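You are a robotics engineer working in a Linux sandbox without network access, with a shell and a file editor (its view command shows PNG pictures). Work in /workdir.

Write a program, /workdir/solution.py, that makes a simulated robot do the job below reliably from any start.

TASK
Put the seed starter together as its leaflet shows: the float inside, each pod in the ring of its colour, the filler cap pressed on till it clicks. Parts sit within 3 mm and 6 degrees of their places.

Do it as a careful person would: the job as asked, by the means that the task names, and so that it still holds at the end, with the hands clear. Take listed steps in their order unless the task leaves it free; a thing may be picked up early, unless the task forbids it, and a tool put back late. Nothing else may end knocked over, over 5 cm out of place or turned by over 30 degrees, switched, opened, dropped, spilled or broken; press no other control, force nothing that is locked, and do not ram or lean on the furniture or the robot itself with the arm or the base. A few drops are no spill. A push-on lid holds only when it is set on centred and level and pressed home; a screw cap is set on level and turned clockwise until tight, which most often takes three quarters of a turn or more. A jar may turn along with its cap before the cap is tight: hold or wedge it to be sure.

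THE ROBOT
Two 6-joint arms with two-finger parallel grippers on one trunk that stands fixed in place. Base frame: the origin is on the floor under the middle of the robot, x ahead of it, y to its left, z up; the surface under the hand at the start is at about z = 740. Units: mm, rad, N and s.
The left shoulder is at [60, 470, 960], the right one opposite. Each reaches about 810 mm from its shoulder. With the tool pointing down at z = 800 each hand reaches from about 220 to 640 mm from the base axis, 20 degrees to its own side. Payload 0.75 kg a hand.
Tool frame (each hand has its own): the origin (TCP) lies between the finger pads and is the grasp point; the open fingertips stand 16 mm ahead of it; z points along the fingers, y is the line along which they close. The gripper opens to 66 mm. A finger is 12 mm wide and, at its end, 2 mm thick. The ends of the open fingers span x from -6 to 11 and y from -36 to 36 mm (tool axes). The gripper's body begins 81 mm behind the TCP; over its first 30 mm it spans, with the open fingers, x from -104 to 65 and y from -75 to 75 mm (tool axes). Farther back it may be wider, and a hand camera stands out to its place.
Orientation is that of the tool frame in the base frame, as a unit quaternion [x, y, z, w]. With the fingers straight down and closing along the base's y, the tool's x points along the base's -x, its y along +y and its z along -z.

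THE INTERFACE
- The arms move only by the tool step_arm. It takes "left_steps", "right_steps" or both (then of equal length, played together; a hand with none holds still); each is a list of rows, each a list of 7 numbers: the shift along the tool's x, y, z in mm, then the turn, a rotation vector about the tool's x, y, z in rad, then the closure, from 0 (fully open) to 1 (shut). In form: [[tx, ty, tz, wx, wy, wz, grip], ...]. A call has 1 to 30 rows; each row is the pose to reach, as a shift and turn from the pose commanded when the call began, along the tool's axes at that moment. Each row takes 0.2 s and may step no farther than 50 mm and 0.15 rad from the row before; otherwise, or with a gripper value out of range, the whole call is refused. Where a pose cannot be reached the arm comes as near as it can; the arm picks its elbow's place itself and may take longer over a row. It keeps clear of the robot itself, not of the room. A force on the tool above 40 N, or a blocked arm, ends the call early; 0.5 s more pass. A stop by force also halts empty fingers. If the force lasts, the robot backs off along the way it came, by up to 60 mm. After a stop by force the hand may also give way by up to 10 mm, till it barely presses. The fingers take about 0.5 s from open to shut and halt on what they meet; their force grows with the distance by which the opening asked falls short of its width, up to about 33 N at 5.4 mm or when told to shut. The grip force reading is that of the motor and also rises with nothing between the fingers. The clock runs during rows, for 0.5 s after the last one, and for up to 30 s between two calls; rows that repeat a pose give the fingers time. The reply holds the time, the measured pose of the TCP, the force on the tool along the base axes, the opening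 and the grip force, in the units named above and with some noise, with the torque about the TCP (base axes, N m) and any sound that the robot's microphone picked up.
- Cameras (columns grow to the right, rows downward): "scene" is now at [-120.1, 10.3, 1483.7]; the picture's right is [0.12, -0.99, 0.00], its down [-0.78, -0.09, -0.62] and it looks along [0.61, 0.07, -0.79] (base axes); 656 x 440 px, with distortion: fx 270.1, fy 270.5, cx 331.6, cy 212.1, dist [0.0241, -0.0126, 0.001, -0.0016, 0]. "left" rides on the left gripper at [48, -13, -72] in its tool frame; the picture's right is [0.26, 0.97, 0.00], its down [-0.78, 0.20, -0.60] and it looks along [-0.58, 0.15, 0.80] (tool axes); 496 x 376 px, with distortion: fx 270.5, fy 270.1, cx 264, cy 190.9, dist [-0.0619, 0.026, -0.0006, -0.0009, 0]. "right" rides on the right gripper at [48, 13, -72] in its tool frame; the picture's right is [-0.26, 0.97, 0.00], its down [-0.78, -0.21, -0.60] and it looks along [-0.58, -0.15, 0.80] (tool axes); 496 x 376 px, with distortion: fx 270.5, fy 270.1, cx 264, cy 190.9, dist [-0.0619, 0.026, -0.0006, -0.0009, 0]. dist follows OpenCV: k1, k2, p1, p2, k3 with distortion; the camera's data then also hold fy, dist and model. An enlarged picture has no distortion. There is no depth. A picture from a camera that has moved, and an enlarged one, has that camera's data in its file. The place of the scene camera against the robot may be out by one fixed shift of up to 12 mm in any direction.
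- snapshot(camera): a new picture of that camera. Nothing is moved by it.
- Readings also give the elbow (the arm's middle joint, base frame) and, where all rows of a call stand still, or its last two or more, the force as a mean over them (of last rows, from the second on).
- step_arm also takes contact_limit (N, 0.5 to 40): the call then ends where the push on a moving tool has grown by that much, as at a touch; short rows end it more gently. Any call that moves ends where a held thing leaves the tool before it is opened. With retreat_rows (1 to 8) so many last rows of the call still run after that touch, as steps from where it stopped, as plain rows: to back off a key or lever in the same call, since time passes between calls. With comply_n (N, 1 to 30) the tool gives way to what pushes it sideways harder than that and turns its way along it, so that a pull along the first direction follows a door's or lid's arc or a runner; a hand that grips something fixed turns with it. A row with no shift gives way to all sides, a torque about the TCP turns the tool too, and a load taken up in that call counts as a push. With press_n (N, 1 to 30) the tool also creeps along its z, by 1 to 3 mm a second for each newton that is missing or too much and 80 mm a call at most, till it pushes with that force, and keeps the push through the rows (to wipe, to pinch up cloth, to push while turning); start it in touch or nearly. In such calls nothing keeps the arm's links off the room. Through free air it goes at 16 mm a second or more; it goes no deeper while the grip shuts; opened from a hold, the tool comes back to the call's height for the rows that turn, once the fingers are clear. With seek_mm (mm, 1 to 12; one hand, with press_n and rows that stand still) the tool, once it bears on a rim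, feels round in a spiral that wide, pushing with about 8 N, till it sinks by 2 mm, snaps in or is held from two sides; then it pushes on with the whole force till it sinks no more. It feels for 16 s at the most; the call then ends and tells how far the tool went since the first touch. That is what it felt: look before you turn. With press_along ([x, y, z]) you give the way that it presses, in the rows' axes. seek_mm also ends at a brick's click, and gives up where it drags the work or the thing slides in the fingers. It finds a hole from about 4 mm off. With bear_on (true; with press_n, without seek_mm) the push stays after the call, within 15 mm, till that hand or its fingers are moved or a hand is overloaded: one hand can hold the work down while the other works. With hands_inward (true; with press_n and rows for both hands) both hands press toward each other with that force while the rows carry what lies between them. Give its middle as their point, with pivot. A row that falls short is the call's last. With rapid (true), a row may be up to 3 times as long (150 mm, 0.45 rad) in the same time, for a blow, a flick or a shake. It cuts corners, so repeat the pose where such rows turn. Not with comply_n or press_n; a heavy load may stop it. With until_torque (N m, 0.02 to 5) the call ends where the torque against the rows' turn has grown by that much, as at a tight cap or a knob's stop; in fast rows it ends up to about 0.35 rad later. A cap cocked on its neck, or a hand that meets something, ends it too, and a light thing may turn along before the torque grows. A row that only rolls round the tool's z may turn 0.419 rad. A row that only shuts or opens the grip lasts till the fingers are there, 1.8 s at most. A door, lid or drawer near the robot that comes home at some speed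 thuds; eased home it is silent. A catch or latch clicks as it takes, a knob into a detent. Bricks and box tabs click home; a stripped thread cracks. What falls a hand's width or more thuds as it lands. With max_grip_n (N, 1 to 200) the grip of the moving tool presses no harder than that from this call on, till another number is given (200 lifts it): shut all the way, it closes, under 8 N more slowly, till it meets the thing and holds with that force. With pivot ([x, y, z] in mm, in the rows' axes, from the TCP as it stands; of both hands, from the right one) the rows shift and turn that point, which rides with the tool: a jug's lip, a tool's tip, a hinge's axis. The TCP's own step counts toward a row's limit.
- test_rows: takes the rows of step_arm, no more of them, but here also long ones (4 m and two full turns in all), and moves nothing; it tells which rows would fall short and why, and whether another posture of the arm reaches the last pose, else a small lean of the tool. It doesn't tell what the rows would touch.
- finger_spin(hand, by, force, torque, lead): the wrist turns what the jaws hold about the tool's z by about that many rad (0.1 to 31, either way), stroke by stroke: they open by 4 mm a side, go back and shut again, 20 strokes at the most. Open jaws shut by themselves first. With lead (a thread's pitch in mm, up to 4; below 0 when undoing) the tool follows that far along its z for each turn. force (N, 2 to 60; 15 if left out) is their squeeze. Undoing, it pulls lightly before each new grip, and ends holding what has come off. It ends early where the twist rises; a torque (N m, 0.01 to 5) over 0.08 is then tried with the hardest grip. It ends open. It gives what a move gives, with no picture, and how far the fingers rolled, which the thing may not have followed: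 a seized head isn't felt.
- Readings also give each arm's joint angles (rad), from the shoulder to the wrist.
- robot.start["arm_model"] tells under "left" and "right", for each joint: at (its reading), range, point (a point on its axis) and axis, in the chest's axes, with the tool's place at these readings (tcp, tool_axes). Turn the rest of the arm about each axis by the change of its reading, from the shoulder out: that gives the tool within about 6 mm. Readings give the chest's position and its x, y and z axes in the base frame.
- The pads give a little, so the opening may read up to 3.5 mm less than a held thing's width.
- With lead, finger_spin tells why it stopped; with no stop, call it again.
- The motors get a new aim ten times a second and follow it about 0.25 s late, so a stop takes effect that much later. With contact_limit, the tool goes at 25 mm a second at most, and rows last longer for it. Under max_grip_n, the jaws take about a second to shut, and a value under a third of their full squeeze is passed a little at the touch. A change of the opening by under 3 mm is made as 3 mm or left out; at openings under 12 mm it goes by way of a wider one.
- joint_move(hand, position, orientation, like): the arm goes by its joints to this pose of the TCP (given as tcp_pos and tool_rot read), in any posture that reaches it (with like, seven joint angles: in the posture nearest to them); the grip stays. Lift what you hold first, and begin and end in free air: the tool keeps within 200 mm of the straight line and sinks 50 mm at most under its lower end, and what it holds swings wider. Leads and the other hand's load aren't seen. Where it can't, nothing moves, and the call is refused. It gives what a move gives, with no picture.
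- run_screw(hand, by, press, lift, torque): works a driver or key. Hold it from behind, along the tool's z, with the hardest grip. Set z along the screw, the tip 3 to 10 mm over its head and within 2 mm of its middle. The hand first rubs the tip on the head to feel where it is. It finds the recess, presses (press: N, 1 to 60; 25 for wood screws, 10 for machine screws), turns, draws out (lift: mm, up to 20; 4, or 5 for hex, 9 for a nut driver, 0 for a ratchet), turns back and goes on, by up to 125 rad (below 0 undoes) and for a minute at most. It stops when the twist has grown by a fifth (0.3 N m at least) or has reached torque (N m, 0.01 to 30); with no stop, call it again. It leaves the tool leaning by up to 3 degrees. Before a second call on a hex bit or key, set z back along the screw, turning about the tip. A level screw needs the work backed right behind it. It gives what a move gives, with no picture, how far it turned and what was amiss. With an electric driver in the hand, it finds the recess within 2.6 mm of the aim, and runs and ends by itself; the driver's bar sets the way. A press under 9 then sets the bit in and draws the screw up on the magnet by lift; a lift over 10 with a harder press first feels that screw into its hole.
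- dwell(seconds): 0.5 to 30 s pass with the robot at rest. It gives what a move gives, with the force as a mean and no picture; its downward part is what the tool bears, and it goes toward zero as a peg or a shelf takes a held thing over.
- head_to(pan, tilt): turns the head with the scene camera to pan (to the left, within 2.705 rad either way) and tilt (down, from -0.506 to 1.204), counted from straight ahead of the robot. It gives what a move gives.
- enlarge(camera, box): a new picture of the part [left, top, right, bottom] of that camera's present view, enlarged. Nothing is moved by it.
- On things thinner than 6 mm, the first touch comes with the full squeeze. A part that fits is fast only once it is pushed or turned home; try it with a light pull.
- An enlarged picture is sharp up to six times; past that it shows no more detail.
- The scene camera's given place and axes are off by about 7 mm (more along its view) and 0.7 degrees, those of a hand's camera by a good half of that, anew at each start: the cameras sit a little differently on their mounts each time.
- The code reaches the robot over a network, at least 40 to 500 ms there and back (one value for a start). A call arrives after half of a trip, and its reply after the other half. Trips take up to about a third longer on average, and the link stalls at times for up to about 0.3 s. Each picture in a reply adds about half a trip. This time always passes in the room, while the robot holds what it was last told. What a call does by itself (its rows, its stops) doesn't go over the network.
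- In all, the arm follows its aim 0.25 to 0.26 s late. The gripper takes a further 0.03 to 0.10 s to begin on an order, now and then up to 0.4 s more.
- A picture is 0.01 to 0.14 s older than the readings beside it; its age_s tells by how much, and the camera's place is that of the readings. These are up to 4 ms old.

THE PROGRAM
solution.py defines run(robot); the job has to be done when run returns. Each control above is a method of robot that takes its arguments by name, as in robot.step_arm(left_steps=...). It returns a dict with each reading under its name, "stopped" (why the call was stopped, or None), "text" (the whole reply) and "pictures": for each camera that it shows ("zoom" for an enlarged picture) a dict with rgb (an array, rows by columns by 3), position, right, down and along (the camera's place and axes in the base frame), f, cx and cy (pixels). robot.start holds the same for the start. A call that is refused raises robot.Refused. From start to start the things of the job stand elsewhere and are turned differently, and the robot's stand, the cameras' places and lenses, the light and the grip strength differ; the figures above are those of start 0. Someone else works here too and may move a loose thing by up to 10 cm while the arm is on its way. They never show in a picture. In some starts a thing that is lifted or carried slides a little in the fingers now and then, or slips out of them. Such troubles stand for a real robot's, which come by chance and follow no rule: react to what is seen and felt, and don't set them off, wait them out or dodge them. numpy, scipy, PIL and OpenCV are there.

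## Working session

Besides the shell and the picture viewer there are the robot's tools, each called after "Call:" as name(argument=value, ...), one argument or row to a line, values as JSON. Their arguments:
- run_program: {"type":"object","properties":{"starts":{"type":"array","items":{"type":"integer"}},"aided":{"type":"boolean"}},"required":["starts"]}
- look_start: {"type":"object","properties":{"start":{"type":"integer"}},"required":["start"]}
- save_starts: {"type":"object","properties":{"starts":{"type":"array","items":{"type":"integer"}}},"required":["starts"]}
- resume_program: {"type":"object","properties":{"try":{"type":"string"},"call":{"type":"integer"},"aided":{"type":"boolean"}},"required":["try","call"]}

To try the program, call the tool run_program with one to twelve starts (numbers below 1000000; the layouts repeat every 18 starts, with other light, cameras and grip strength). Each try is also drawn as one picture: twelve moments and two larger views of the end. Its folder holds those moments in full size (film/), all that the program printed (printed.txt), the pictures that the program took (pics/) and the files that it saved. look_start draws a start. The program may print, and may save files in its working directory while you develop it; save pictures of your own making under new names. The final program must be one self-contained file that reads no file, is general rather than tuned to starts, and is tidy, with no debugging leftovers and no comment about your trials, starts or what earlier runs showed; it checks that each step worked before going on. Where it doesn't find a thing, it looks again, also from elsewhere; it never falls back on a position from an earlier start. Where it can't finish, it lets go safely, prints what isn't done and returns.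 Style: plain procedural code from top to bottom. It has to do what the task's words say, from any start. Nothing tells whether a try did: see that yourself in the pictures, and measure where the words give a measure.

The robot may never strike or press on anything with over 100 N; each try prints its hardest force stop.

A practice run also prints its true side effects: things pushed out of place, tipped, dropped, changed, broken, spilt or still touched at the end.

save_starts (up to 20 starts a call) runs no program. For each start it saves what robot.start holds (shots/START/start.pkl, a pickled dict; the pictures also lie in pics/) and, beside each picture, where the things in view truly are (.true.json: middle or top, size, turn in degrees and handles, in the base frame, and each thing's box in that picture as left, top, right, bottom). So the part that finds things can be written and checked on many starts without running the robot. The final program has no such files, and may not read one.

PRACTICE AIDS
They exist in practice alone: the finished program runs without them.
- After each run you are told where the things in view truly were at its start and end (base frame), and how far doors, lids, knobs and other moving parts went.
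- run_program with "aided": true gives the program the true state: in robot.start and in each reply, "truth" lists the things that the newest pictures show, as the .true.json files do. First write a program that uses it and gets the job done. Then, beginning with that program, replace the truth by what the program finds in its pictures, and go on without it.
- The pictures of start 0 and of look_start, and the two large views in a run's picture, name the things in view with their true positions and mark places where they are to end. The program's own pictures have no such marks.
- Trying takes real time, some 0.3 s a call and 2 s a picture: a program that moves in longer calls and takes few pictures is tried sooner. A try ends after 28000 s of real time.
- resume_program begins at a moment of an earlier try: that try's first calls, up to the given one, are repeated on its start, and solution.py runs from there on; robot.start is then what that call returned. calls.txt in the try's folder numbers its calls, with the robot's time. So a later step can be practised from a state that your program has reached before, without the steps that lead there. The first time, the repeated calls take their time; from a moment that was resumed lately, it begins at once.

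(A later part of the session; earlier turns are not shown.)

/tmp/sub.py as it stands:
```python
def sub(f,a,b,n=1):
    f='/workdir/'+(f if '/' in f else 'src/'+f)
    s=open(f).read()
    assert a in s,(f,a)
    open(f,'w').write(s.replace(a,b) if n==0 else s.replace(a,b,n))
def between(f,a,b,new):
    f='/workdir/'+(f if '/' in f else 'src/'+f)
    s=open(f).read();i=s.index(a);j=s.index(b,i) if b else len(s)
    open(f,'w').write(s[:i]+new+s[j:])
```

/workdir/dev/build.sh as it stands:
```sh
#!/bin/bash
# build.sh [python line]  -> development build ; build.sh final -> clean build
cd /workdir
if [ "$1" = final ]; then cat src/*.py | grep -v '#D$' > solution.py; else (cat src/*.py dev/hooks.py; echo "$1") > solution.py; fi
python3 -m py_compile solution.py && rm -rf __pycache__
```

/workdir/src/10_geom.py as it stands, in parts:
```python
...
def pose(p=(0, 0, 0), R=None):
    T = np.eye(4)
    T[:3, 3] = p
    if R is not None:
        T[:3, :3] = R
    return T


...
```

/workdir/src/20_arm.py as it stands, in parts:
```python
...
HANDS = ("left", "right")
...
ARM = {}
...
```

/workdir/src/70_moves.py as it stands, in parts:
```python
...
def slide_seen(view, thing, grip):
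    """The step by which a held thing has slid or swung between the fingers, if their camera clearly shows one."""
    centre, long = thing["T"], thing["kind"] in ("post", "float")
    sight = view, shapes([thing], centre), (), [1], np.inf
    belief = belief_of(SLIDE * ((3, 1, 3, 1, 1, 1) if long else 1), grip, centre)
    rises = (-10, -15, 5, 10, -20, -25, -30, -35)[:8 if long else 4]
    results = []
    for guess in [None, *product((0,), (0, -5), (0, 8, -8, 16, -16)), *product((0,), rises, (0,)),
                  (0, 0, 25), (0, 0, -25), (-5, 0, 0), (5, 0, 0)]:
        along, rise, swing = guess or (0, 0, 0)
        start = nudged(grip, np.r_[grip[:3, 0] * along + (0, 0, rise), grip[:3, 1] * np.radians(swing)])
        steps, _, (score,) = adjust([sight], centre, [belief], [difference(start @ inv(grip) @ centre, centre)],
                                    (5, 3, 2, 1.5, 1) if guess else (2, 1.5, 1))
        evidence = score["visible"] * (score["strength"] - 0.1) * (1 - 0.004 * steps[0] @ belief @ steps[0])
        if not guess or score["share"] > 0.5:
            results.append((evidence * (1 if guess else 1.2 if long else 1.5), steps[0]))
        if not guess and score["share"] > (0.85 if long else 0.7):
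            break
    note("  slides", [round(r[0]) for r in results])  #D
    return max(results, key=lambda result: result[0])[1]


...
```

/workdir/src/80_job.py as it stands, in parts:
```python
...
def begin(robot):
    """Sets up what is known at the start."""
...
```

```bash
cd /workdir; sed -n 1,300p src/80_job.py
```

```text
# ---------------------------------------------------------------- taking a part

ANY_SIDE = range(-180, 180, 10)
ALIKE = dict.fromkeys(ROUND, ANY_SIDE) | dict(post=(0, 180))  # turns that leave a part's looks the same
BACK = 60  # how far behind a grasp the tool stops to look


def way(point, width, spare, sides, leans, force=200):
    """Where the fingers take a part, how wide it is there and how much wider they open, from which sides and
    how far leaning (degrees), and how hard (N)."""
    return dict(point=point, width=width, open=width + spare, sides=sides, leans=range(leans[0], leans[1] + 1, 5),
                force=force)


# The ways to take each part, the best first. The steep ones are for a part that has fallen over.
WAYS = {
    "tank": [way((-80.5, 0, 70), 9, 25, (-90, 90), (0, 35)), way((108, 0, 62), 47, 16, (0,), (0, 15))],
    "float": [way((0, 0, 82), 12, 22, ANY_SIDE, (0, 30)), way((0, 0, 50), 12, 22, ANY_SIDE, (35, 120))],
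    "deck": [way((0, 0, 15), 13, 21, (-90, 90), (0, 25)), way((0, 0, 17), 13, 21, (-90, 90), (30, 45))],
    "cap": [way((0, 0, 9.5), 40, 18, ANY_SIDE, (0, 15)), way((0, 0, 10), 40, 18, ANY_SIDE, (20, 120))],
    "pod": [way((0, 0, 54.5), 44, 14, ANY_SIDE, (0, 40), 14), way((0, 0, 52), 44, 18, ANY_SIDE, (45, 120), 14)],
    "dome": [way((0, 0, 11), 43, 14, ANY_SIDE, (0, 30), 9), way((0, 0, 12), 43, 16, ANY_SIDE, (35, 180), 9)],
    "post": [way((0, 0, height), width, 22, sides, leans) for width, sides in ((22, (0, 180)), (16, (-90, 90)))
             for height, leans in ((145, (20, 45)), (120, (40, 130)), (50, (70, 130)), (100, (-120, -60)))],
    "lamp": [way((50, 0, 11), 28, 20, (0,), (0, 30)), way((68, 0, 11), 28, 20, (0, 180), (0, 50)),
             way((58, 0, 14), 28, 20, (0,), (35, 50)), way((48, 0, 16), 28, 20, (0,), (35, 45))],
}


def grasp_of(how, side, lean):
    """The tool's pose in a part's frame."""
    R = rz(np.radians(side)) @ ry(-np.radians(lean)) @ np.diag([-1, 1, -1])
    return pose(how["point"], R) @ pose(-PINCH)


def open_hand(how):
    """Points of the hand as it opens for a part, but for the very tips, which may go near the ground."""
    return np.minimum(hand_points(how["open"]), (np.inf, np.inf, 7))


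def merit(hand, T, lift, points, things):
    """How good a tool pose is to come to, to leave and to lift from; below 0 it will not do."""
    effort = max(strain(hand, P) for P in (T, T @ pose((0, 0, -BACK)), shifted(T, (0, 0, lift))))
    if effort >= 1:
        return 10 * (0.99 - effort)
    room = min(clearance(points, T @ pose((0, 0, -back)), things) for back in (0, 25))
    return min(room - 2, 8) * (1 - 0.7 * effort ** 2) if room > 2 else room - 3


def plan(thing, place, start=None):
    """The best way to take a thing to a place, or None: the hand, the way, the tool's pose on the thing, and the
    thing's pose, for which a turn counts that leaves its looks the same."""
    kind, others, start = thing["kind"], known(thing), thing["T"] if start is None else start
    lifts = (0, 0) if kind == "tank" else (35, SEATS[kind]["depth"] + 25)
    options = []
    for how in WAYS[kind]:
        points = open_hand(how)
        for hand, lean in product(HANDS, how["leans"]):
            grasps = [grasp_of(how, side, lean) for side in how["sides"]]
            taking = np.array([merit(hand, start @ grasp, lifts[0], points, others) for grasp in grasps])
            if taking.max() < 0:
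                continue
            leaving = np.array([merit(hand, place @ grasp, lifts[1], points, others) for grasp in grasps])
            alike = kind in ROUND or kind == "post" and thing["fallen"]
            a, b = (taking.argmax(), leaving.argmax()) if alike else [np.minimum(taking, leaving).argmax()] * 2
            if min(taking[a], leaving[b]) > 0:
                options.append((min(taking[a], leaving[b]) * (1 - abs(lean) / 200) + 0.1 * (taking[a] + leaving[b]),
                                dict(hand=hand, how=how, grasp=grasps[b], start=start @ grasps[a] @ inv(grasps[b]))))
        if options:
            best = ranked(options)[0]
            note("plan", name_of(thing), start[:3, 3], place[:3, 3], max(o[0] for o in options), best["hand"], WAYS[kind].index(how), np.degrees(np.pi - lean_of(best["grasp"])))  #D
            return best
    return None


def still_holds(hand):
    width = ARM[hand]["how"]["width"]
    return ARM[hand]["gap"] > width - max(4.5, 0.2 * width)


def take(robot, thing, hand, how, grasp, start, goal=None):
    """Goes to a thing, looks at it from near by, and shuts the fingers on it."""
    arm, thing["T"] = ARM[hand], start
    arm.update(how=how, grip=1 - how["open"] / 66)
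    travel(robot, hand, thing["T"] @ grasp @ pose((0, 0, -BACK)))
    look_at(robot, hand, thing)
    if merit(hand, thing["T"] @ grasp, 0, open_hand(how), known(thing)) < -4:
        raise Setback(f"the {name_of(thing)} has to be taken in another way")
    glide(robot, hand, thing["T"] @ grasp @ pose((0, 0, -25)))
    look_at(robot, hand, thing)
    settle(robot, hand, thing["T"] @ grasp @ pose((0, 0, -25)), PINCH, [2.5, 2.5, 5, 2, 2, 2], 3)
    glide(robot, hand, thing["T"] @ grasp, 10)
    for _ in range(3):
        look_at(robot, hand, thing)
        way_left = norm(difference(thing["T"] @ grasp, tool(hand))[:3])
        settle(robot, hand, thing["T"] @ grasp, PINCH, [1.5, 1.5, 1.3, 1.5, 1.5, 1.5], 5)
        if way_left < 6:
            break
    thing["handled"] = True
    set_jaws(robot, hand, 0, how["force"])
    note("shut", name_of(thing), arm["gap"], DEV["log"][-1][2][hand + "_gripper_force"])  #D
    if not still_holds(hand) or arm["gap"] > how["width"] + 4:
        raise Setback(f"the fingers missed the {name_of(thing)}")
    thing["before"] = thing["before"] if thing["fallen"] else None
    hold = inv(tool(hand)) @ thing["T"]
    arm.update(held=thing, hold=shifted(hold, (0, -apply(hold, how["point"])[1], 0)), goal=goal, origin=thing["T"],
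               tries=0)
    keep_picture(hand_view(robot, hand), hand)  #D


def lift(robot, hand, height):
    """Lifts the held thing straight up, and checks that it came along."""
    glide(robot, hand, shifted(tool(hand), (0, 0, height)), 12)
    if not still_holds(hand):
        raise Setback(f"the {name_of(ARM[hand]['held'])} slipped out of the fingers")


def release(robot, hand):
    """Opens the fingers and draws the hand back."""
    arm = ARM[hand]
    arm["held"]["fallen"] = lean_of(arm["held"]["T"]) > 0.5
    arm["held"] = None
    set_jaws(robot, hand, min(arm["gap"] + 16, 66))
    glide(robot, hand, tool(hand) @ pose((0, 0, -BACK)), 15)


# ---------------------------------------------------------------- setting a part in its place


def misfit(thing, place):
    """How far the leading point of a part is from its place: sideways and upward in mm, and turned in degrees."""
    tip, relative = pose(SEATS[thing["kind"]]["tip"]), inv(place) @ thing["T"]
    step = difference(relative @ tip, tip)
    return norm(step[:2]), step[2], np.degrees(lean_of(relative) if thing["kind"] in ROUND else norm(step[3:]))


def height_over(thing, place):
    return misfit(thing, place)[1]


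def aim(hand, place, height):
    """The tool's pose that holds its part at a height over a place."""
    return shifted(place, (0, 0, height)) @ inv(ARM[hand]["hold"])


# For each part: how high over its seat it may first touch something and where it begins to enter, how finely it is
# lined up there (3 x mm, 3 x degrees), the point that leads, and how hard it is pushed home (N).
SEATS = {
    "float": dict(depth=16, entry=16, leeway=[1.0, 1.0, 2.5, 1.5, 1.5, 3], tip=(0, 0, 0), push=3),
    "deck": dict(depth=31, entry=8, leeway=[0.9, 0.9, 2.5, 0.8, 0.8, 0.35], tip=(0, 0, 0), push=5),
    "cap": dict(depth=11, entry=11, leeway=[0.9, 0.9, 2.5, 2.5, 2.5, 3], tip=(0, 0, 0), push=2),
    "pod": dict(depth=46, entry=46, leeway=[2.0, 2.0, 3.0, 2.5, 2.5, 3], tip=(0, 0, 10), push=3),
    "dome": dict(depth=18, entry=8, leeway=[1.0, 1.0, 2.5, 2.5, 2.5, 3], tip=(0, 0, 0), push=3),
    "post": dict(depth=37, entry=37, leeway=[0.9, 0.9, 2.5, 0.8, 0.8, 1.5], tip=(0, 0, 0), push=2),
    "lamp": dict(depth=26, entry=26, leeway=[0.8, 0.8, 2.5, 1.0, 1.0, 1.0], tip=(104, 0, 0), push=3),
}


def check_swing(hand):
    """Gives up a hold in which a part has swung too far, so that it is taken anew."""
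    arm = ARM[hand]
    swing = norm(difference(arm["hold"], arm["carried"])[3:])
    if arm["held"]["kind"] != "post" and swing > np.radians(7):
        arm["goal"] = None
        raise Setback(f"the {name_of(arm['held'])} has swung in the fingers")


def line_up(robot, hand, base, spot):
    """Brings the held part to just over its entry, till the cameras show it in line with its seat."""
    arm = ARM[hand]
    seat = SEATS[arm["held"]["kind"]]
    height, leeway = seat["entry"] + 5, np.array(seat["leeway"])
    for attempt in range(6):
        check_swing(hand)
        goal, tip = aim(hand, base["T"] @ spot, height), apply(arm["hold"], seat["tip"])
        if norm(difference(goal, tool(hand)) / DEGREES) > 5:
            glide(robot, hand, goal, 10)
        settle(robot, hand, goal, tip, leeway, 5)
        observe(robot, hand, arm["held"], base)
        miss = difference(aim(hand, base["T"] @ spot, height) @ pose(tip), tool(hand) @ pose(tip)) / DEGREES
        note("lined", miss)  #D
        if max(norm(miss[:2]) / leeway[0], *np.abs(miss[2:] / leeway[2:])) < (1.4 if attempt < 3 else 2.5):
            return
    raise Setback(f"the {name_of(arm['held'])} cannot be lined up with its seat")


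def wiggle(robot, hand, place, radius, push):
    """Rubs the held part round on what it rests on, pressing lightly."""
    arm = ARM[hand]
    height = max(height_over(arm["held"], place) - 1, 0)
    turns = np.linspace(0, 4 * np.pi, 18)
    sizes = radius * np.minimum(1, np.minimum(turns + 0.5, 4 * np.pi - turns) / 2)
    path = [joints(hand, shifted(aim(hand, place, height), (r * np.cos(a), r * np.sin(a), 0)))[0]
            for a, r in zip(turns, sizes)]
    follow(robot, hand, path, push, apply(arm["hold"], SEATS[arm["held"]["kind"]]["tip"]))


def best_turn(hand, place, turns):
    """A place for the held part, turned so that the hand has the most room there: (merit, place)."""
    thing = ARM[hand]["held"]
    kind, points = thing["kind"], open_hand(ARM[hand]["how"])
    turned = [place @ pose(R=rz(turn)) for turn in np.radians(turns)]
    merits = [merit(hand, aim(hand, T, 0), SEATS[kind]["depth"] + 25, points, known(thing)) for T in turned]
    return max(zip(merits, turned), key=lambda option: option[0] - 0.2 * norm(difference(option[1], place)[3:]))


def come_over(robot, hand, base, spot):
    """Carries the held part over its seat, and sees how it lies in the hand. Gives the spot, turned to suit that."""
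    arm = ARM[hand]
    thing, kind = arm["held"], arm["held"]["kind"]
    height = SEATS[kind]["depth"] + (40 if kind == "post" else 25)
    if kind in ("post", "lamp"):
        place = base["T"] @ spot
        busy = np.vstack([skin(kind), apply(inv(arm["hold"]), open_hand(arm["how"]))])
        busy = np.vstack([apply(place, busy) + (0, 0, rise) for rise in (0, 30, 60)])
        watch(robot, OTHER[hand], apply(place, np.add(SEATS[kind]["tip"], (0, 0, SEATS[kind]["entry"]))), busy)
    travel(robot, hand, aim(hand, base["T"] @ spot, height))
    observe(robot, hand, thing, base)
    if merit(hand, aim(hand, base["T"] @ spot, 0), SEATS[kind]["depth"], open_hand(arm["how"]), known(thing)) < -2:
        value, place = best_turn(hand, base["T"] @ spot, ALIKE.get(kind, [0]))
        note("turned anew", value)  #D
        if value < -2:
            arm["goal"] = None
            raise Setback(f"the {name_of(thing)} lies badly in the hand")
        spot = inv(base["T"]) @ place
        travel(robot, hand, aim(hand, place, height))
        observe(robot, hand, thing, base)
    return spot


def enter(robot, hand, base, spot):
    """Lowers the held part through the mouth of its seat. Where it catches, it is rubbed round and tried anew."""
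    thing = ARM[hand]["held"]
    kind = thing["kind"]
    entry, depth = SEATS[kind]["entry"], SEATS[kind]["depth"]
    if depth > entry + 5:
        glide(robot, hand, aim(hand, base["T"] @ spot, depth + 4), 10)
    for offset in ((0, 0), (0, 0), (0, 1.5), (0, -1.5), (1.5, 0), (-1.5, 0)):
        near = spot @ pose((*offset, 0))
        line_up(robot, hand, base, near)
        glide(robot, hand, aim(hand, base["T"] @ near, max(entry - (6 if kind == "lamp" else 9), 0)), 4, push=0)
        note("enter", misfit(thing, base["T"] @ spot), ARM[hand]["force"])  #D
        if kind != "lamp" and height_over(thing, base["T"] @ spot) > max(entry - 5, 4):
            wiggle(robot, hand, base["T"] @ spot, 2.5, 4)
            note("wiggled", misfit(thing, base["T"] @ spot), ARM[hand]["force"])  #D
        if not parked(OTHER[hand]):
            observe(robot, hand, thing, base)
            note("entered", misfit(thing, base["T"] @ spot))  #D
        aside, height, _ = misfit(thing, base["T"] @ spot)
        if height < entry - (2.5 if kind == "lamp" else 4) and aside < 6:
            return
        lift(robot, hand, entry + 7 - height)
    raise Setback(f"the {name_of(thing)} does not go in")


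def lower_home(robot, hand, base, spot):
    """Lowers the held part to the bottom of its seat, till the cameras show it there."""
    arm = ARM[hand]
    thing, seat = arm["held"], SEATS[arm["held"]["kind"]]
    glide(robot, hand, aim(hand, base["T"] @ spot, 0), 7, push=seat["push"], tip=apply(arm["hold"], seat["tip"]))
    for attempt in range(3):
        note("down", misfit(thing, base["T"] @ spot), arm["force"])  #D
        observe(robot, hand, thing, base)
        aside, height, turn = misfit(thing, base["T"] @ spot)
        note("seen", aside, height, turn)  #D
        if aside < 3.5 and height < (9 if thing["kind"] == "cap" else 2.5):
            break
        check_swing(hand)
        if attempt == 2 and (aside > 4 or height > 6):
            raise Setback(f"the {name_of(thing)} does not go home")
        wiggle(robot, hand, base["T"] @ spot, 2, seat["push"] + 2)
    follow(robot, hand, [arm["q"]] * 2, 0)


def put_in(robot, hand):
    """Sets the held part in its place, lets go, and checks that it sits there."""
    arm = ARM[hand]
    thing, (base, spot) = arm["held"], arm["goal"]
    arm["tries"] += 1
    spot = come_over(robot, hand, base, spot)
    arm.update(clicked=False, carried=arm["hold"])
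    enter(robot, hand, base, spot)
    thing["shape"] = shape_of(thing["kind"], thing["colour"], seated=True)
    lower_home(robot, hand, base, spot)
    release(robot, hand)
    if thing["kind"] != "cap":
        thing["T"] = base["T"] @ spot
    observe(robot, hand, thing, base)
    if thing["kind"] == "cap" and not arm["clicked"] and misfit(thing, base["T"] @ spot)[0] < 3:
        press_home(robot, hand, thing)
        thing["T"] = base["T"] @ spot if arm["clicked"] else thing["T"]
        observe(robot, hand, thing, base)
    aside, height, turn = misfit(thing, base["T"] @ spot)
    step = difference(inv(base["T"] @ spot) @ thing["T"], pose())
    note("left", aside, height, turn, step / DEGREES)  #D
    if not arm["clicked"] if thing["kind"] == "cap" else aside > 3 or height > 2.8 or turn > 5.5:
        raise Setback(f"the {name_of(thing)} does not sit right")
    thing["on"] = base
```

```bash
cd /workdir; sed -n 301,560p src/80_job.py; cat dev/hooks.py
```

```text
    if thing["kind"] != "lamp":
        thing["T"] = base["T"] @ spot @ nudged(pose(), step * (1, 1, 0, 0, 0, 1) * (thing["kind"] != "dome"))


def press_home(robot, hand, cap):
    """Presses on the middle of the cap with shut fingers, harder and harder, till it clicks."""
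    arm, tip = ARM[hand], (4.2, 0, 17.7)
    set_jaws(robot, hand, 0, 15)
    touch = pose(apply(cap["T"], (0, 0, 18)), tool(hand)[:3, :3]) @ pose(np.negative(tip))
    glide(robot, hand, shifted(touch, (0, 0, 8)), 10)
    settle(robot, hand, shifted(touch, (0, 0, 8)), tip, [1.5, 1.5, 3, 3, 3, 5], 4)
    glide(robot, hand, shifted(touch, (0, 0, -2)), 4, push=3, tip=tip)
    for force in (8, 12, 16, 20, 24, 28):
        if not arm["clicked"]:
            follow(robot, hand, [joints(hand, shifted(touch, (0, 0, -2)))[0]] * 2, force, tip)
            note("press", force, difference(tool(hand), touch) / DEGREES, arm["force"], arm["clicked"])  #D
    glide(robot, hand, shifted(touch, (0, 0, 50)), 12)
    set_jaws(robot, hand, 50)


def free_spots(thing, attitude, near, keep_out=None):
    """Poses for a thing on the table, in sight, with room all round and off the given points; the nearest first."""
    body, others = skin(thing["kind"]), known(thing)
    for middle in sorted(product(range(360, 660, 20), range(-460, 480, 20)), key=lambda xy: norm(xy - near[:2])):
        spot = shifted(attitude, np.r_[middle - middle_of(thing["kind"], attitude)[:2], 0])
        points = apply(spot, body)
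        if distance(points, others) > 28 and points[:, 0].min() > 260 and np.abs(points[:, 1]).max() < 530 \
                and hidden(SCENE["whole"], thing, spot) < 0.2 \
                and (keep_out is None or distance(keep_out, [dict(thing, T=spot)]) > 45):
            yield spot


def on_table(kind, R):
    """The attitude of a thing that is turned by R and touches the table."""
    return pose((0, 0, TABLE - (skin(kind) @ R[2]).min()), R)


def set_down(robot, hand, place):
    """Sets the held thing on the table."""
    travel(robot, hand, aim(hand, place, 30))
    check_hold(hand, locate(robot, hand))
    glide(robot, hand, aim(hand, place, 6), 10)
    settle(robot, hand, aim(hand, place, 6), PINCH, [3, 3, 2, 2, 2, 9], 3)
    glide(robot, hand, aim(hand, place, -1), 5, push=0)
    ARM[hand]["held"]["T"] = place
    release(robot, hand)


def put_back(robot, hand):
    """Sets the held part on the table near where it was taken from: upright, or else as it lay."""
    thing, origin = ARM[hand]["held"], ARM[hand]["origin"]
    kind = thing["kind"]
    thing["shape"] = shape_of(kind, thing["colour"])
    for R in (rz(yaw_of(origin)), origin[:3, :3], thing["T"][:3, :3]):
        turns = ANY_SIDE if kind == "post" and R[2, 2] > 0.99 else ALIKE.get(kind, [0])
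        for spot in islice(free_spots(thing, on_table(kind, R), middle_of(kind, origin)), 0, None, 3):
            value, place = best_turn(hand, spot, turns)
            if value > 0:
                return set_down(robot, hand, place)
    raise Setback(f"there is no room to put the {name_of(thing)} back")


def carry(robot, thing, place, planned):
    take(robot, thing, **planned)
    lift(robot, planned["hand"], 30)
    set_down(robot, planned["hand"], place)


def set_aside(robot, thing, keep_out):
    """Stands a thing on a free spot of the table, off the given points."""
    attitude = pose((0, 0, TABLE), rz(yaw_of(thing["T"])))
    for spot in islice(free_spots(thing, attitude, thing["T"][:3, 3], keep_out), 0, 100, 5):
        planned = plan(thing, spot)
        if planned:
            return carry(robot, thing, spot, planned)
    raise Setback(f"there is no room to set the {name_of(thing)} aside")


def make_ready(robot, thing, place):
    """Moves a part that cannot go straight to its place. It is stood where it is better reached, or else laid
    crosswise before a shoulder, so that it can be stood up next. Tells whether it could."""
    kind = thing["kind"]
    shoulders = sorted(SHOULDER.values(), key=lambda shoulder: norm(shoulder - thing["T"][:3, 3]))
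    for upright, shoulder in product((False,) if kind == "post" else (True, False), shoulders):
        handy = shoulder * (0, 0.75, 0) + (470, 0, 0)
        crosswise = lying(kind, TABLE, np.arctan2(*(shoulder - handy)[1::-1]) + np.array([1.4, -1.4]))
        for attitude in [pose((0, 0, TABLE), rz(yaw_of(place)))] if upright else crosswise:
            for spot in islice(free_spots(thing, attitude, handy), 0, 40 if lean_of(attitude) < 3 else 0, 10):
                onward = place if upright or kind == "post" else pose((*spot[:2, 3], TABLE))
                planned = plan(thing, spot)
                if planned and plan(thing, onward, spot):
                    carry(robot, thing, spot, planned)
                    return True
    return False


WORKPLACE = pose((310, 14, TABLE))  # where both arms reach all of the tank


def draw_tank_near(robot):
    """Slides the tank to the workplace, or first takes a part out of its way."""
    tank = one("tank")
    step = difference(WORKPLACE, tank["T"])
    swept = np.vstack([apply(nudged(tank["T"], step * s), skin("tank")) for s in np.linspace(0, 1, 12)])
    for thing in known(*assembly()):
        if thing["kind"] in ROUND and distance(swept, [thing]) < 14:
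            return set_aside(robot, thing, swept)
    planned = plan(tank, WORKPLACE)
    if not planned:
        raise Setback("the tank cannot be drawn near")
    hand = planned["hand"]
    take(robot, tank, **planned)
    before, parts = tank["T"], assembly()[1:]
    try:
        glide(robot, hand, shifted(aim(hand, WORKPLACE, 0), (0, 0, 1)), 12, push=0)
        release(robot, hand)
    finally:
        tank["T"] = pose((*tank["T"][:2, 3], before[2, 3]), rz(yaw_of(tank["T"]) - yaw_of(before)) @ before[:3, :3])
        move_along(parts, tank["T"] @ inv(before))


def fit_next(robot, kind):
    """Takes a part of a kind and sets it in its place. A fallen part comes first. So do the far places, as the hand
    leans over the rest."""
    tank, far = one("tank"), SHOULDER["right"][:2]
    for thing in known(*assembly()):
        if thing["kind"] != kind and distance(apply(thing["T"], skin(thing["kind"])) - (0, 0, 20), assembly()) < -2 \
                and thing["T"][2, 3] > TABLE + 60:
            return set_aside(robot, thing, apply(tank["T"], skin("tank")))
    for thing in undone():
        if thing["kind"] == kind and thing["T"] is None:
            search_by_hand(robot, thing)
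        if thing["kind"] == kind and thing["T"] is not None and thing["fallen"]:
            examine(robot, thing)
    options = ranked([(1e3 * thing["fallen"] + norm(place[:2, 3] - far) - norm(thing["T"][:2, 3] - far) / 10,
                       (thing, base, place))
                      for thing in known(*assembly()) if thing["kind"] == kind for base, place in places(thing)])
    for thing, base, place in options:
        planned = plan(thing, place)
        if planned:
            take(robot, thing, goal=(base, inv(base["T"]) @ place), **planned)
            lift(robot, planned["hand"], 35)
            return put_in(robot, planned["hand"])
        if thing["fallen"] and make_ready(robot, thing, place):
            return None
    if options and norm(difference(tank["T"], WORKPLACE) / DEGREES) > 12 and plan(tank, WORKPLACE):
        return draw_tank_near(robot)
    if not any(make_ready(robot, thing, place) for thing, _, place in options if not thing["fallen"]):
        for thing in known(*assembly()):
            if thing["kind"] == kind and (thing["fallen"] or kind in ROUND):
                disprove(thing)
        raise Setback(f"no {kind} can be taken to its place")


ORDER = ("float", "deck", "cap", "pod", "dome", "post", "lamp")


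def undone():
    return [thing for kind in ORDER for thing in THINGS if thing["kind"] == kind and not thing["on"]]


def next_step(robot):
    for hand in HANDS:
        arm = ARM[hand]
        if arm["held"]:
            kind = arm["held"]["kind"]
            again = arm["goal"] and arm["tries"] < (5 if kind == "post" else 2) and kind == undone()[0]["kind"]
            return put_in(robot, hand) if again else put_back(robot, hand)
    for hand in HANDS:
        if not ARM[hand]["sightings"]:
            get_bearings(robot, hand)
    if not one("deck")["on"] and norm(difference(one("tank")["T"], WORKPLACE) / DEGREES) > 20:
        return draw_tank_near(robot)
    fit_next(robot, undone()[0]["kind"])


def recover(robot, hand):
    """Frees a hand after a setback. A part that it still holds stays in it."""
    arm = ARM[hand]
    thing = arm["held"]
    if arm["stopped"]:
        take_command(robot, hand)
    if thing and not still_holds(hand):
        arm["held"] = None
        if thing["kind"] != "tank":
            forget(thing)
    if arm["held"] and thing["kind"] != "tank":
        if not parked(hand):
            lift(robot, hand, SEATS[thing["kind"]]["depth"] + 10)
    elif arm["grip"] == 1:
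        set_jaws(robot, hand, min(arm["gap"] + 16, 66))
        arm["held"] = None


def clear_hands(robot):
    for hand in HANDS:
        recover(robot, hand)
    for hand in HANDS:
        if not ARM[hand]["ready"]:
            get_ready(robot, hand)
        park(robot, hand)


def begin(robot):
    """Sets up what is known at the start."""
    for hand in HANDS:
        ARM[hand] = dict(errors=np.zeros(18), spread=np.diag(ERRORS ** 2), base=pose(), tip=pose(), shift=np.zeros(3),
                         twist=np.eye(3), lag=JOINT_LAG.copy(), seen=pose(), sightings=0, backdrop=0, grip=0.0,
                         held=None, clicked=False, stopped=True, ready=False,
                         range=np.delete(robot.start["arm_model"][hand]["range"], 2, axis=0) + (0.01, -0.01))
    THINGS[:] = [dict(kind=kind, colour=colour, shape=shape_of(kind, colour), T=None, on=None, handled=False,
                      fallen=False, last=MIDDLE, before=None, searches=0, misses=0, disproved=[])
                 for kind, colour in KIT]
    SCENE.update(level=False)
    take_in(robot.start)


def run(robot):
    begin(robot)
    fewest, idle = len(THINGS), 0
    while idle < 24:
        try:
            clear_hands(robot)
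            if SCENE["level"]:
                survey(robot)
            else:
                first_survey(robot, (0, 0.2, -0.2)[idle % 3])
            if not undone():
                break
            note("=====", undone()[0]["kind"])  #D
            next_step(robot)
        except (Setback, robot.Refused) as trouble:
            note("SETBACK", trouble)  #D
            print(f"Setback: {trouble}")
        idle = 0 if len(undone()) < fewest else idle + 1
        fewest = min(fewest, len(undone()))
    for _ in range(4):
        try:
            clear_hands(robot)
            for hand in HANDS:
                if ARM[hand]["held"]:
                    put_back(robot, hand)
        except (Setback, robot.Refused) as trouble:
            print(f"Setback: {trouble}")
    print("Not done: " + ", ".join(name_of(thing) for thing in undone()) if undone() else "Done.")


# ---- development hooks
import pickle, time, traceback
np.set_printoptions(suppress=True, precision=2, linewidth=220)
DEV = dict(log=[], clock=0.0, t0=time.time(), n=0)


def short(x):
    if isinstance(x, (float, np.floating)):
        return f"{x:.2f}"
    if isinstance(x, np.ndarray):
        return "[" + " ".join(f"{v:.1f}" for v in x.ravel()) + "]"
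    if isinstance(x, (list, tuple)):
        return "(" + " ".join(str(short(v)) for v in x) + ")"
    return x


def note(*a):
    print(f"[{len(DEV['log'])} {DEV['clock']:.0f}s]", *[short(x) for x in a], flush=True, file=DEV["file"])


def keep_picture(view, hand=None):
    """Remembers the state beside a picture, so that it can be drawn afterwards."""
    call = max(k for k, (n, a, r) in enumerate(DEV["log"]) if a.get("camera") == (hand or "scene"))
    DEV["views"][call] = dict(T=tool(hand) @ ARM[hand]["mount"] if hand else view["T"], hand=hand,
                              things=[(t["kind"], t["colour"], t["T"].copy(), t["shape"]) for t in known()],
                              arm={h: dict(ARM[h], held=bool(ARM[h]["held"]), goal=None, backdrop=0) for h in HANDS})


class Logged:
    def __init__(self, robot):
        self.robot, self.start, self.Refused = robot, robot.start, robot.Refused

    def __getattr__(self, name):
        def call(**k):
            r = getattr(self.robot, name)(**k)
            DEV["clock"] = r.get("clock", DEV["clock"])
            DEV["log"].append((name, k, dict(r, pictures={c: {a: b for a, b in p.items() if a != "rgb"} for c, p in r["pictures"].items()})))
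            if name not in ("snapshot", "enlarge"):
                ex = [x for x in r["text"].split("\n") if not x.startswith(("clock", "left_", "right_", "chest", "head", "left joints", "right joints", "stops so"))]
                if ex or r["stopped"]:
                    note("!!", name, r["stopped"], ex)
            return r
        return call


_undone = undone


def undone():
    limit = DEV.get("limit", {})
    return [t for t in _undone() if sum(1 for o in THINGS if o["kind"] == t["kind"] and o["on"]) < limit.get(t["kind"], 9)]


_survey = survey


def survey(robot, *a, **k):
    result = _survey(robot, *a, **k)
    DEV.setdefault("states", {})[DEV.get("base", 0) + len(DEV["log"])] = pickle.dumps(dict(
        things=[dict(t, shape=None) for t in THINGS if 0] or [(t["kind"], t["colour"], t["T"], [o is t["on"] for o in THINGS],
                 {a: b for a, b in t.items() if a not in ("kind", "colour", "T", "on", "shape", "before")} | dict(before=None)) for t in THINGS],
        arm={h: dict(ARM[h], backdrop=0, held=None, goal=None) for h in HANDS},
        scene=dict(SCENE, overview=None, whole=dict(SCENE["whole"], image=SCENE["whole"]["image"].shape, maps={}))))
    note("state", DEV.get("base", 0) + len(DEV["log"]))
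    return result


def resume(base, text):
    import base64
    global begin, first_survey
    state = pickle.loads(base64.b64decode(text))
    DEV["base"] = base

    def begin(robot):
        ARM.update(state["arm"])
        SCENE.update(state["scene"])
        SCENE["whole"]["image"] = np.zeros(SCENE["whole"]["image"], np.float32)
        take_in(robot.start)

    def first_survey(robot):
        THINGS[:] = [dict(rest, kind=k, colour=c, T=T, on=None, shape=shape_of(k, c, any(on))) for k, c, T, on, rest in state["things"]]
        for t, s in zip(THINGS, state["things"]):
            t["on"] = THINGS[s[3].index(True)] if any(s[3]) else None


_shape_of = shape_of


def shape_of(*a, **k):
    shape = _shape_of(*a, **k)
    shape[0]["args"] = a, k
    return shape


def _remember(name):
    plain = globals()[name]

    def wrapped(robot, hand, *things):
        index = lambda t: next((i for i, o in enumerate(THINGS) if o is t), None)
        DEV.setdefault("looks", []).append(pickle.dumps(dict(name=name, call=len(DEV["log"]), hand=hand, args=[index(t) for t in things],
            things=[dict(t, before=None, shape=t["shape"][0]["args"], on=index(t["on"])) for t in THINGS],
            arm={h: dict(ARM[h], backdrop=0, held=index(ARM[h]["held"]), goal=ARM[h].get("goal") and (index(ARM[h]["goal"][0]), ARM[h]["goal"][1])) for h in HANDS},
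            scene=dict(SCENE, overview=None, whole=dict(SCENE["whole"], image=SCENE["whole"]["image"].shape, maps={})))))
        return plain(robot, hand, *things)
    globals()[name] = wrapped


_remember("observe"), _remember("look_at")
_run = run


def run(robot):
    DEV.update(log=[], views={}, t0=time.time(), file=open("notes.txt", "w") if not DEV.get("replay") else None)
    c0 = time.process_time()
    try:
        _run(Logged(robot))
    except Exception:
        print(traceback.format_exc())
    note("real", time.time() - DEV["t0"], "cpu", time.process_time() - c0)
    DEV.get("replay") or pickle.dump((dict(robot.start, pictures={}), DEV["log"]), open("log.pkl", "wb"))
    DEV.get("replay") or pickle.dump(dict(DEV["views"], moves=DEV.get("moves"), states=DEV.get("states"), looks=DEV.get("looks")), open("views.pkl", "wb"))
```

```bash
cd /workdir; cat dev/firsts.py; echo ------; cat dev/resurvey.py; echo -----; cat dev/lib.py; echo ----; cat dev/brief.sh; echo ---; cat dev/relook.py; ls runs | tail -15; df -h /workdir | tail -1
```

```text
# firsts.py RUN... : replays the first survey with the present code
exec(open('/workdir/dev/lib.py').read())
import time
def note(*a):pass
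for run in sys.argv[1:]:
    r=Replay(run);DEV['log']=r.L;ARM.clear();SCENE.clear();SCENE['level']=False
    k=[i for i,x in enumerate(r.L) if x[0]=='head_to'][0]
    for hand in HANDS:ARM[hand]=dict(errors=np.zeros(18),base=pose(),tip=pose(),shift=np.zeros(3),twist=np.eye(3),held=None)
    r.i=k;t=time.time()
    try:first_survey(r,0)
    except Exception as e:print(run,repr(e));continue
    tray=one('tray')['T']
    print(run,'%.0fs'%(time.time()-t),'missing',[name_of(t) for t in THINGS if t['T'] is None],'tray',None if tray is None else tray[:2,3].round(),
      'pods z',[round(t['T'][2,3]) for t in known() if t['kind'] in('pod','post')],'domes',sorted(tuple(t['T'][:2,3].round().astype(int).tolist()) for t in known() if t['kind']=='dome')[::5],
      [(k,one(k)['T'][:2,3].round().astype(int).tolist()) for k in ('float','cap','lamp') if one(k)['T'] is not None],flush=True)
------
# resurvey.py RUN CALL : replays the survey that ends at about this call with the present code, and draws it
exec(open('/workdir/dev/lib.py').read())
import time
def resurvey(run,call,lose=None):
    s=[s for s in looks(run) if s['call']<call-6][-1]
    r,hand,args=restore(run,s)
    k=max(i for i in range(call) if all(r.L[j][0]=='enlarge' for j in range(i,min(i+6,len(r.L)))) and i+6<=len(r.L))
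    if s['name']=='observe' and not ARM[hand]['held']:args[0]['on']=args[1]
    for h in HANDS:ARM[h]['held']=None
    k0=max(i for i in range(k-6) if all(r.L[j][0]=='enlarge' for j in range(i,i+6)))
    take_in([x[2] for x in r.L[:k0] if 'left_tcp_pos' in x[2]][-1]);r.i=k0;SCENE['overview']=overview(r)
    take_in([x[2] for x in r.L[:k] if 'left_tcp_pos' in x[2]][-1]);r.i=k
    if lose:args[0]['handled']=True;forget(args[0])
    t=time.time();survey(r);print('took',time.time()-t)
    r.i=k;return overview(r)
if __name__=='__main__':
    v=resurvey(sys.argv[1],int(sys.argv[2]),len(sys.argv)>3)
    print([(t['kind'],t['T'] is not None) for t in THINGS if not t['on']])
    sheet([draw(v,shapes(known()),scale=2)[500:1650,500:2500]],1,width=1600)
-----
import glob,sys,pickle,json
sys.path.insert(0,'/workdir/dev')
from util import pics,rect
for _f in sorted(glob.glob('/workdir/src/*.py')):
    exec(compile(open(_f).read(),_f,'exec'))
def note(*a):print(*[round(x,2) if isinstance(x,float) else x for x in a])
def keep_picture(*a):pass
DEV={}
np.set_printoptions(suppress=True,precision=2,linewidth=200)
def draw(view,items,others=(),scale=2,terms=True):
    im=cv2.resize(np.clip(view['image'][...,::-1],0,255).astype(np.uint8),None,fx=scale,fy=scale,interpolation=cv2.INTER_CUBIC)
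    if view['cover'] is not None:
        c,_=cv2.findContours(cv2.resize(view['cover'],None,fx=scale,fy=scale,interpolation=cv2.INTER_NEAREST),cv2.RETR_LIST,cv2.CHAIN_APPROX_SIMPLE)
        cv2.drawContours(im,c,-1,(255,0,255),1)
    for k,(shape,T) in enumerate(items):
        e=edges_in_view(view,[(shape,pose())],T,list(others)+[x for j,x in enumerate(items) if j!=k])
        if len(e[0])<2:continue
        px,n=edge_pixels(view,T,e);o,s=match_edges(view,px,n,e[3],1)
        for p,a,b in zip(px,o,s):
            cv2.circle(im,tuple(np.round((p+0.5)*scale*16-8).astype(int)),14,(0,255,0) if abs(a)<1.2 and b>0.2 else (0,0,255),-1,cv2.LINE_AA,4)
    return im
def sheet(ims,nc,out='/workdir/pics/a.png',width=1600):
    H=max(i.shape[0] for i in ims);W=max(i.shape[1] for i in ims);nr=(len(ims)+nc-1)//nc
    M=np.zeros((H*nr,W*nc,3),np.uint8)
    for k,i in enumerate(ims):M[k//nc*H:k//nc*H+i.shape[0],k%nc*W:k%nc*W+i.shape[1]]=i
    if M.shape[1]>width:M=cv2.resize(M,None,fx=width/M.shape[1],fy=width/M.shape[1],interpolation=cv2.INTER_AREA)
    cv2.imwrite(out,M)
from scipy.spatial import cKDTree
def dims(maker,par,free,obs,spreads=(6,4,3,2,1.5,1,1),psig=3.0):
    """obs: list of dict(views,T,sigma,others)"""
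    par=dict(par);par0=dict(par)
    for spread in spreads:
        n=len(free);H=np.zeros((n+6*len(obs),)*2);g=np.zeros(len(H));S=maker(**par)
        SP=[maker(**{**par,k:par[k]+0.02}) for k in free];tot=0;ok=0
        for j,o in enumerate(obs):
            o.setdefault('prior',o['T'].copy())
            for v in o['views']:
                e=edges_in_view(v,[(S,pose())],o['T'],o.get('others',()))
                if len(e[0])<5:continue
                off,w,J=edge_terms(v,o['T'],e,spread);w=np.minimum(w/0.4,1)**2;px,nr=edge_pixels(v,o['T'],e)
                A=np.zeros((len(off),len(H)));A[:,n+6*j:n+6*j+6]=J
                for i,s in enumerate(SP):
                    e2=edges_in_view(v,[(s,pose())],o['T'],o.get('others',()))
                    d,k=cKDTree(e2[0]).query(e[0])
                    A[:,i]=np.sum((project(v,apply(o['T'],e2[0][k]))-px)*nr,1)/0.02*(d<0.15)
                w=w/(1+(off/(0.9*spread))**2)**2*0.3
                H+=A.T@(A*w[:,None]);g+=A.T@(w*off);tot+=len(off);ok+=(np.abs(off)<1.2).sum()
            b=1/(np.array(o['sigma'])*np.r_[1,1,1,[np.pi/180]*3])**2
            s=slice(n+6*j,n+6*j+6);H[s,s]+=np.diag(b);g[s]+=b*difference(o['prior'],o['T'])
        H[:n,:n]+=np.eye(n)/psig**2;g[:n]+=np.array([par0[k]-par[k] for k in free])/psig**2
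        x=np.linalg.solve(H,g)
        for i,k in enumerate(free):par[k]+=x[i]
        for j,o in enumerate(obs):o['T']=nudged(o['T'],x[n+6*j:n+6*j+6])
    sd=np.sqrt(np.diag(np.linalg.inv(H)))
    print(f'{ok}/{tot}',' '.join(f'{k}={par[k]:.2f}({sd[i]:.2f})' for i,k in enumerate(free)))
    return par
def crop(view,shape,T,im,scale=2,m=25):
    e=edges_in_view(view,[(shape,pose())],T);px=project(view,apply(T,e[0]))*scale
    a=np.maximum(px.min(0)-m,0).astype(int);b=(px.max(0)+m).astype(int)
    c=im[a[1]:b[1],a[0]:b[0]];f=min(530/c.shape[1],440/c.shape[0])
    return cv2.resize(c,None,fx=f,fy=f,interpolation=cv2.INTER_AREA if f<1 else cv2.INTER_CUBIC)
import inspect
def defaults(f):return {k:v.default for k,v in inspect.signature(f).parameters.items()}
DEG=np.array([1,1,1,57.3,57.3,57.3])
def load_log(run):
    st,L=pickle.load(open(f'/workdir/runs/{run}/log.pkl','rb'))
    F=[f for f in sorted(glob.glob(f'/workdir/runs/{run}/pics/*.png'),key=lambda f:int(f.split('/')[-1].split('_')[0]))]
    n=sum(len(x[2]['pictures']) for x in L);F=F[len(F)-n:]
    for x in L:
        for p in x[2]['pictures'].values():p['file']=F.pop(0)
    return st,L
def with_rgb(r):
    return dict(r,pictures={c:dict(p,rgb=cv2.imread(p['file'])[...,::-1].copy()) for c,p in r['pictures'].items()})
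class Done(BaseException):pass
class Replay:
    class Refused(Exception):pass
    def __init__(s,run,stop=None):s.start,s.L=load_log(run);s.i=0;s.stop=stop
    def __getattr__(s,name):
        def call(**k):
            if s.i>=len(s.L) or s.i==s.stop:raise Done()
            n,a,r=s.L[s.i]
            if n!=name or a.get('camera')!=k.get('camera'):print('replay diverged at',s.i,n,name);raise Done()
            s.i+=1;return with_rgb(r)
        return call

def kept(run,call):
    """The view of a call, with the state that the program had then."""
    st,L=load_log(run);V=pickle.load(open(f'/workdir/runs/{run}/views.pkl','rb'))
    v=make_view(list(with_rgb(L[call][2])['pictures'].values())[0])
    if call not in V:return v,[]
    k=V[call];v['T']=k['T'];ARM.update({h:{**dict(errors=np.zeros(18),base=pose(),tip=pose(),how=dict(width=a.get('width'))),**a} for h,a in k['arm'].items()});cover_arms(v,k['hand'])
    return v,[(t[3] if len(t)>3 else shape_of(t[0],t[1]),t[2]) for t in k['things']]
def looks(run):
    return [pickle.loads(x) for x in pickle.load(open(f'/workdir/runs/{run}/views.pkl','rb'))['looks']]
_LOGS={}
def restore(run,s):
    """Sets the program's state to what it was before a look; gives a robot that replays from there."""
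    import copy;s=copy.deepcopy(s)
    THINGS[:]=[dict({**dict(handled=False,fallen=False,last=MIDDLE,searches=0,misses=0,before=None,disproved=[]),**t},shape=shape_of(*t['shape'][0],**t['shape'][1])) for t in s['things']]
    for t in THINGS:t['on']=None if t['on'] is None else THINGS[t['on']]
    for h,a in s['arm'].items():ARM[h]=dict({'seen':a.get('seen at'),**a},held=None if a['held'] is None else THINGS[a['held']],goal=a['goal'] and (THINGS[a['goal'][0]],a['goal'][1]))
    SCENE.update(s['scene']);SCENE['whole']['image']=np.zeros(SCENE['whole']['image'],np.float32)
    if run not in _LOGS:_LOGS[run]=Replay(run)
    r=_LOGS[run];r.i=s['call'];DEV['log']=r.L
    return r,s['hand'],[THINGS[i] for i in s['args']]
----
#!/bin/bash
# brief.sh RUN : one line per part
for d in /workdir/runs/$1*; do echo "== $(basename $d)"; python3 - $d/notes.txt <<'PY'
import sys,re
out=[];cur=None
for l in open(sys.argv[1]):
    m=re.match(r'\[(\d+) (\d+)s\] (.*)',l)
    if not m:continue
    n,t,r=m.groups();w=r.split()
    if w[0]=='=====':cur=[f'{w[1]}@{n}'];out.append(cur)
    elif cur is None:continue
    elif w[0]=='lined':cur.append('l')
    elif w[0]=='wiggled':cur.append('W')
    elif w[0]=='seen':cur.append('s')
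    elif w[0]=='press':cur.append('p')
    elif w[0]=='left':cur.append('(%.1f %.1f %.1f)'%tuple(map(float,w[1:4])))
    elif w[0] in('SETBACK','!!','lost','turned'):cur.append(f'\n   [{n}] {r[:200]}\n   ')
    elif w[0]=='real':cur.append(f'\n{t}s {r}')
print(' | '.join(c[0]+' '+''.join(c[1:]) for c in out))
PY
done
---
# relook.py RUN kinds : replays the observes with the present code
exec(open('/workdir/dev/lib.py').read())
run=sys.argv[1];kinds=sys.argv[2].split(',');N=[]
def note(*a):N.append(a)
line='';last=None
for s in looks(run):
    if s['name']!='observe':continue
    r,hand,(thing,base)=restore(run,s)
    if thing['kind'] not in kinds:continue
    held=ARM[hand]['held'] is thing;h0=ARM[hand]['hold'];N.clear();G=pose(PINCH)
    spot=ARM[hand]['goal'][1]
    if not held and thing['kind']!='cap':thing['T']=base['T']@spot
    if s['args'][0]!=last:line+=f"\n{thing['kind']}@{s['call']}";last=s['args'][0]
    try:observe(r,hand,thing,base);e=''
    except Setback as x:e=' !'+str(x)[:30]
    except Done:continue
    sc=[n for n in N if n[0]=='observe']
    sc=sc[0][-1] if sc else [(0,0)]*4
    if held:
        M=inv(G)@ARM[hand]['hold']@inv(h0)@G;d=np.r_[M[:3,3],np.degrees(rotvec(M[:3,:3]))]
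        line+=' %.2f/%.2f'%(sc[0][0],sc[2+(not parked(OTHER[hand]))][0])+(' ['+' '.join('%.0f'%x for x in d)+']' if np.abs(d).max()>1.5 else '')+e
    else:line+=' R%.2f(%.1f %.1f %.1f)'%(sc[0][0],*misfit(thing,base['T']@spot))+e
print(run,line)
023_start45
023_start46
023_start47
024_start27
024_start41
024_start42
024_start43
024_start48
024_start49
024_start50
024_start51
024_start52
024_start53
024_start54
024_start55
/dev/vda        252G  8.3G   73G  11% /
```

```bash
cd /workdir; python3 - <<'E'
exec(open('/tmp/sub.py').read())
sub('70_moves.py','centre, long = thing["T"], thing["kind"] in ("post", "float")','centre, long = thing["T"], thing["kind"] == "post"')
sub('70_moves.py','rises = (-10, -15, 5, 10, -20, -25, -30, -35)[:8 if long else 4]','rises = (-10, -15, 5, 10, -20, -25, -30, -35)[:8 if long else 4]')
sub('dev/firsts.py',"""    for hand in HANDS:ARM[hand]=dict(errors=np.zeros(18),base=pose(),tip=pose(),shift=np.zeros(3),twist=np.eye(3),held=None)
""","""    begin(r)
""")
E
(python3 dev/firsts.py 024_start27 024_start41 024_start42 024_start43 024_start48 024_start49 023_start44 023_start45 023_start46 > /tmp/f1.txt 2>&1 &  python3 dev/firsts.py 024_start50 024_start51 024_start52 024_start53 024_start54 024_start55 023_start47 022_start38 022_start39 > /tmp/f2.txt 2>&1; wait); cat /tmp/f1.txt /tmp/f2.txt
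```

```text
024_start27 10s missing [] tray [ 613. -315.] pods z [745, 747, 747, 747, 747, 747, 747] domes [(328, -270), (491, -347)] [('float', [501, -451]), ('cap', [442, -443]), ('lamp', [634, 348])]
024_start41 8s missing [] tray [ 630. -313.] pods z [745, 747, 747, 748, 747, 747, 748] domes [(334, -337), (525, -267)] [('float', [492, -343]), ('cap', [424, -426]), ('lamp', [693, 340])]
024_start42 9s missing [] tray [ 637. -276.] pods z [745, 748, 747, 748, 747, 747, 747] domes [(340, -96), (524, -358)] [('float', [537, -286]), ('cap', [527, -476]), ('lamp', [631, 373])]
024_start43 10s missing [] tray [ 625. -301.] pods z [745, 747, 747, 747, 747, 747, 747] domes [(325, -134), (509, -345)] [('float', [502, -440]), ('cap', [434, -441]), ('lamp', [675, 390])]
024_start48 9s missing [] tray [ 646. -294.] pods z [745, 747, 747, 747, 747, 747, 747] domes [(342, -199), (533, -280)] [('float', [545, -351]), ('cap', [445, -419]), ('lamp', [664, 365])]
024_start49 9s missing [] tray [ 629. -329.] pods z [745, 747, 747, 747, 747, 747, 747] domes [(321, -277), (519, -255)] [('float', [439, -359]), ('cap', [340, -393]), ('lamp', [642, 373])]
023_start44 9s missing [] tray [ 640. -302.] pods z [746, 747, 747, 748, 747, 747, 748] domes [(353, -303), (520, -249)] [('float', [524, -437]), ('cap', [376, -428]), ('lamp', [639, 387])]
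023_start45 9s missing [] tray [ 621. -302.] pods z [745, 747, 747, 747, 747, 747, 747] domes [(335, -261), (499, -336)] [('float', [510, -440]), ('cap', [452, -433]), ('lamp', [633, 361])]
023_start46 8s missing [] tray [ 620. -305.] pods z [746, 747, 747, 748, 747, 747, 748] domes [(349, -267), (514, -261)] [('float', [434, -340]), ('cap', [500, -459]), ('lamp', [649, 351])]
024_start50 10s missing [] tray [ 648. -274.] pods z [745, 747, 747, 748, 747, 747, 748] domes [(339, -312), (513, -259)] [('float', [547, -371]), ('cap', [515, -464]), ('lamp', [597, 368])]
024_start51 12s missing [] tray [ 628. -330.] pods z [745, 747, 747, 748, 747, 747, 747] domes [(378, -220), (511, -180)] [('float', [497, -434]), ('cap', [337, -410]), ('lamp', [644, 383])]
024_start52 8s missing [] tray [ 631. -329.] pods z [745, 747, 747, 747, 747, 747, 747] domes [(333, -323), (511, -272)] [('float', [423, -366]), ('cap', [415, -427]), ('lamp', [625, 357])]
024_start53 8s missing [] tray [ 650. -310.] pods z [745, 747, 747, 748, 747, 747, 748] domes [(363, -56), (538, -242)] [('float', [528, -443]), ('cap', [367, -384]), ('lamp', [572, 402])]
024_start54 9s missing [] tray [ 642. -259.] pods z [746, 747, 747, 748, 747, 747, 748] domes [(434, -205), (533, -340)] [('float', [528, -431]), ('cap', [352, -345]), ('lamp', [617, 368])]
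024_start55 8s missing [] tray [ 624. -321.] pods z [745, 747, 747, 747, 747, 747, 748] domes [(326, -237), (508, -268)] [('float', [503, -457]), ('cap', [328, -391]), ('lamp', [543, 326])]
023_start47 13s missing [] tray [ 636. -313.] pods z [745, 747, 747, 747, 747, 747, 747] domes [(383, -271), (525, -179)] [('float', [384, -409]), ('cap', [483, -422]), ('lamp', [568, 320])]
022_start38 8s missing [] tray [ 642. -286.] pods z [745, 747, 747, 748, 747, 747, 747] domes [(350, -253), (536, -356)] [('float', [460, -362]), ('cap', [479, -476]), ('lamp', [635, 373])]
022_start39 9s missing [] tray [ 642. -294.] pods z [746, 747, 747, 748, 748, 747, 748] domes [(338, -77), (515, -336)] [('float', [516, -431]), ('cap', [317, -281]), ('lamp', [637, 342])]
```

```bash
cd /workdir; dev/build.sh; rm -rf /tmp/src_025; cp -r src /tmp/src_025; wc -l solution.py
```

```text
2318 solution.py
```

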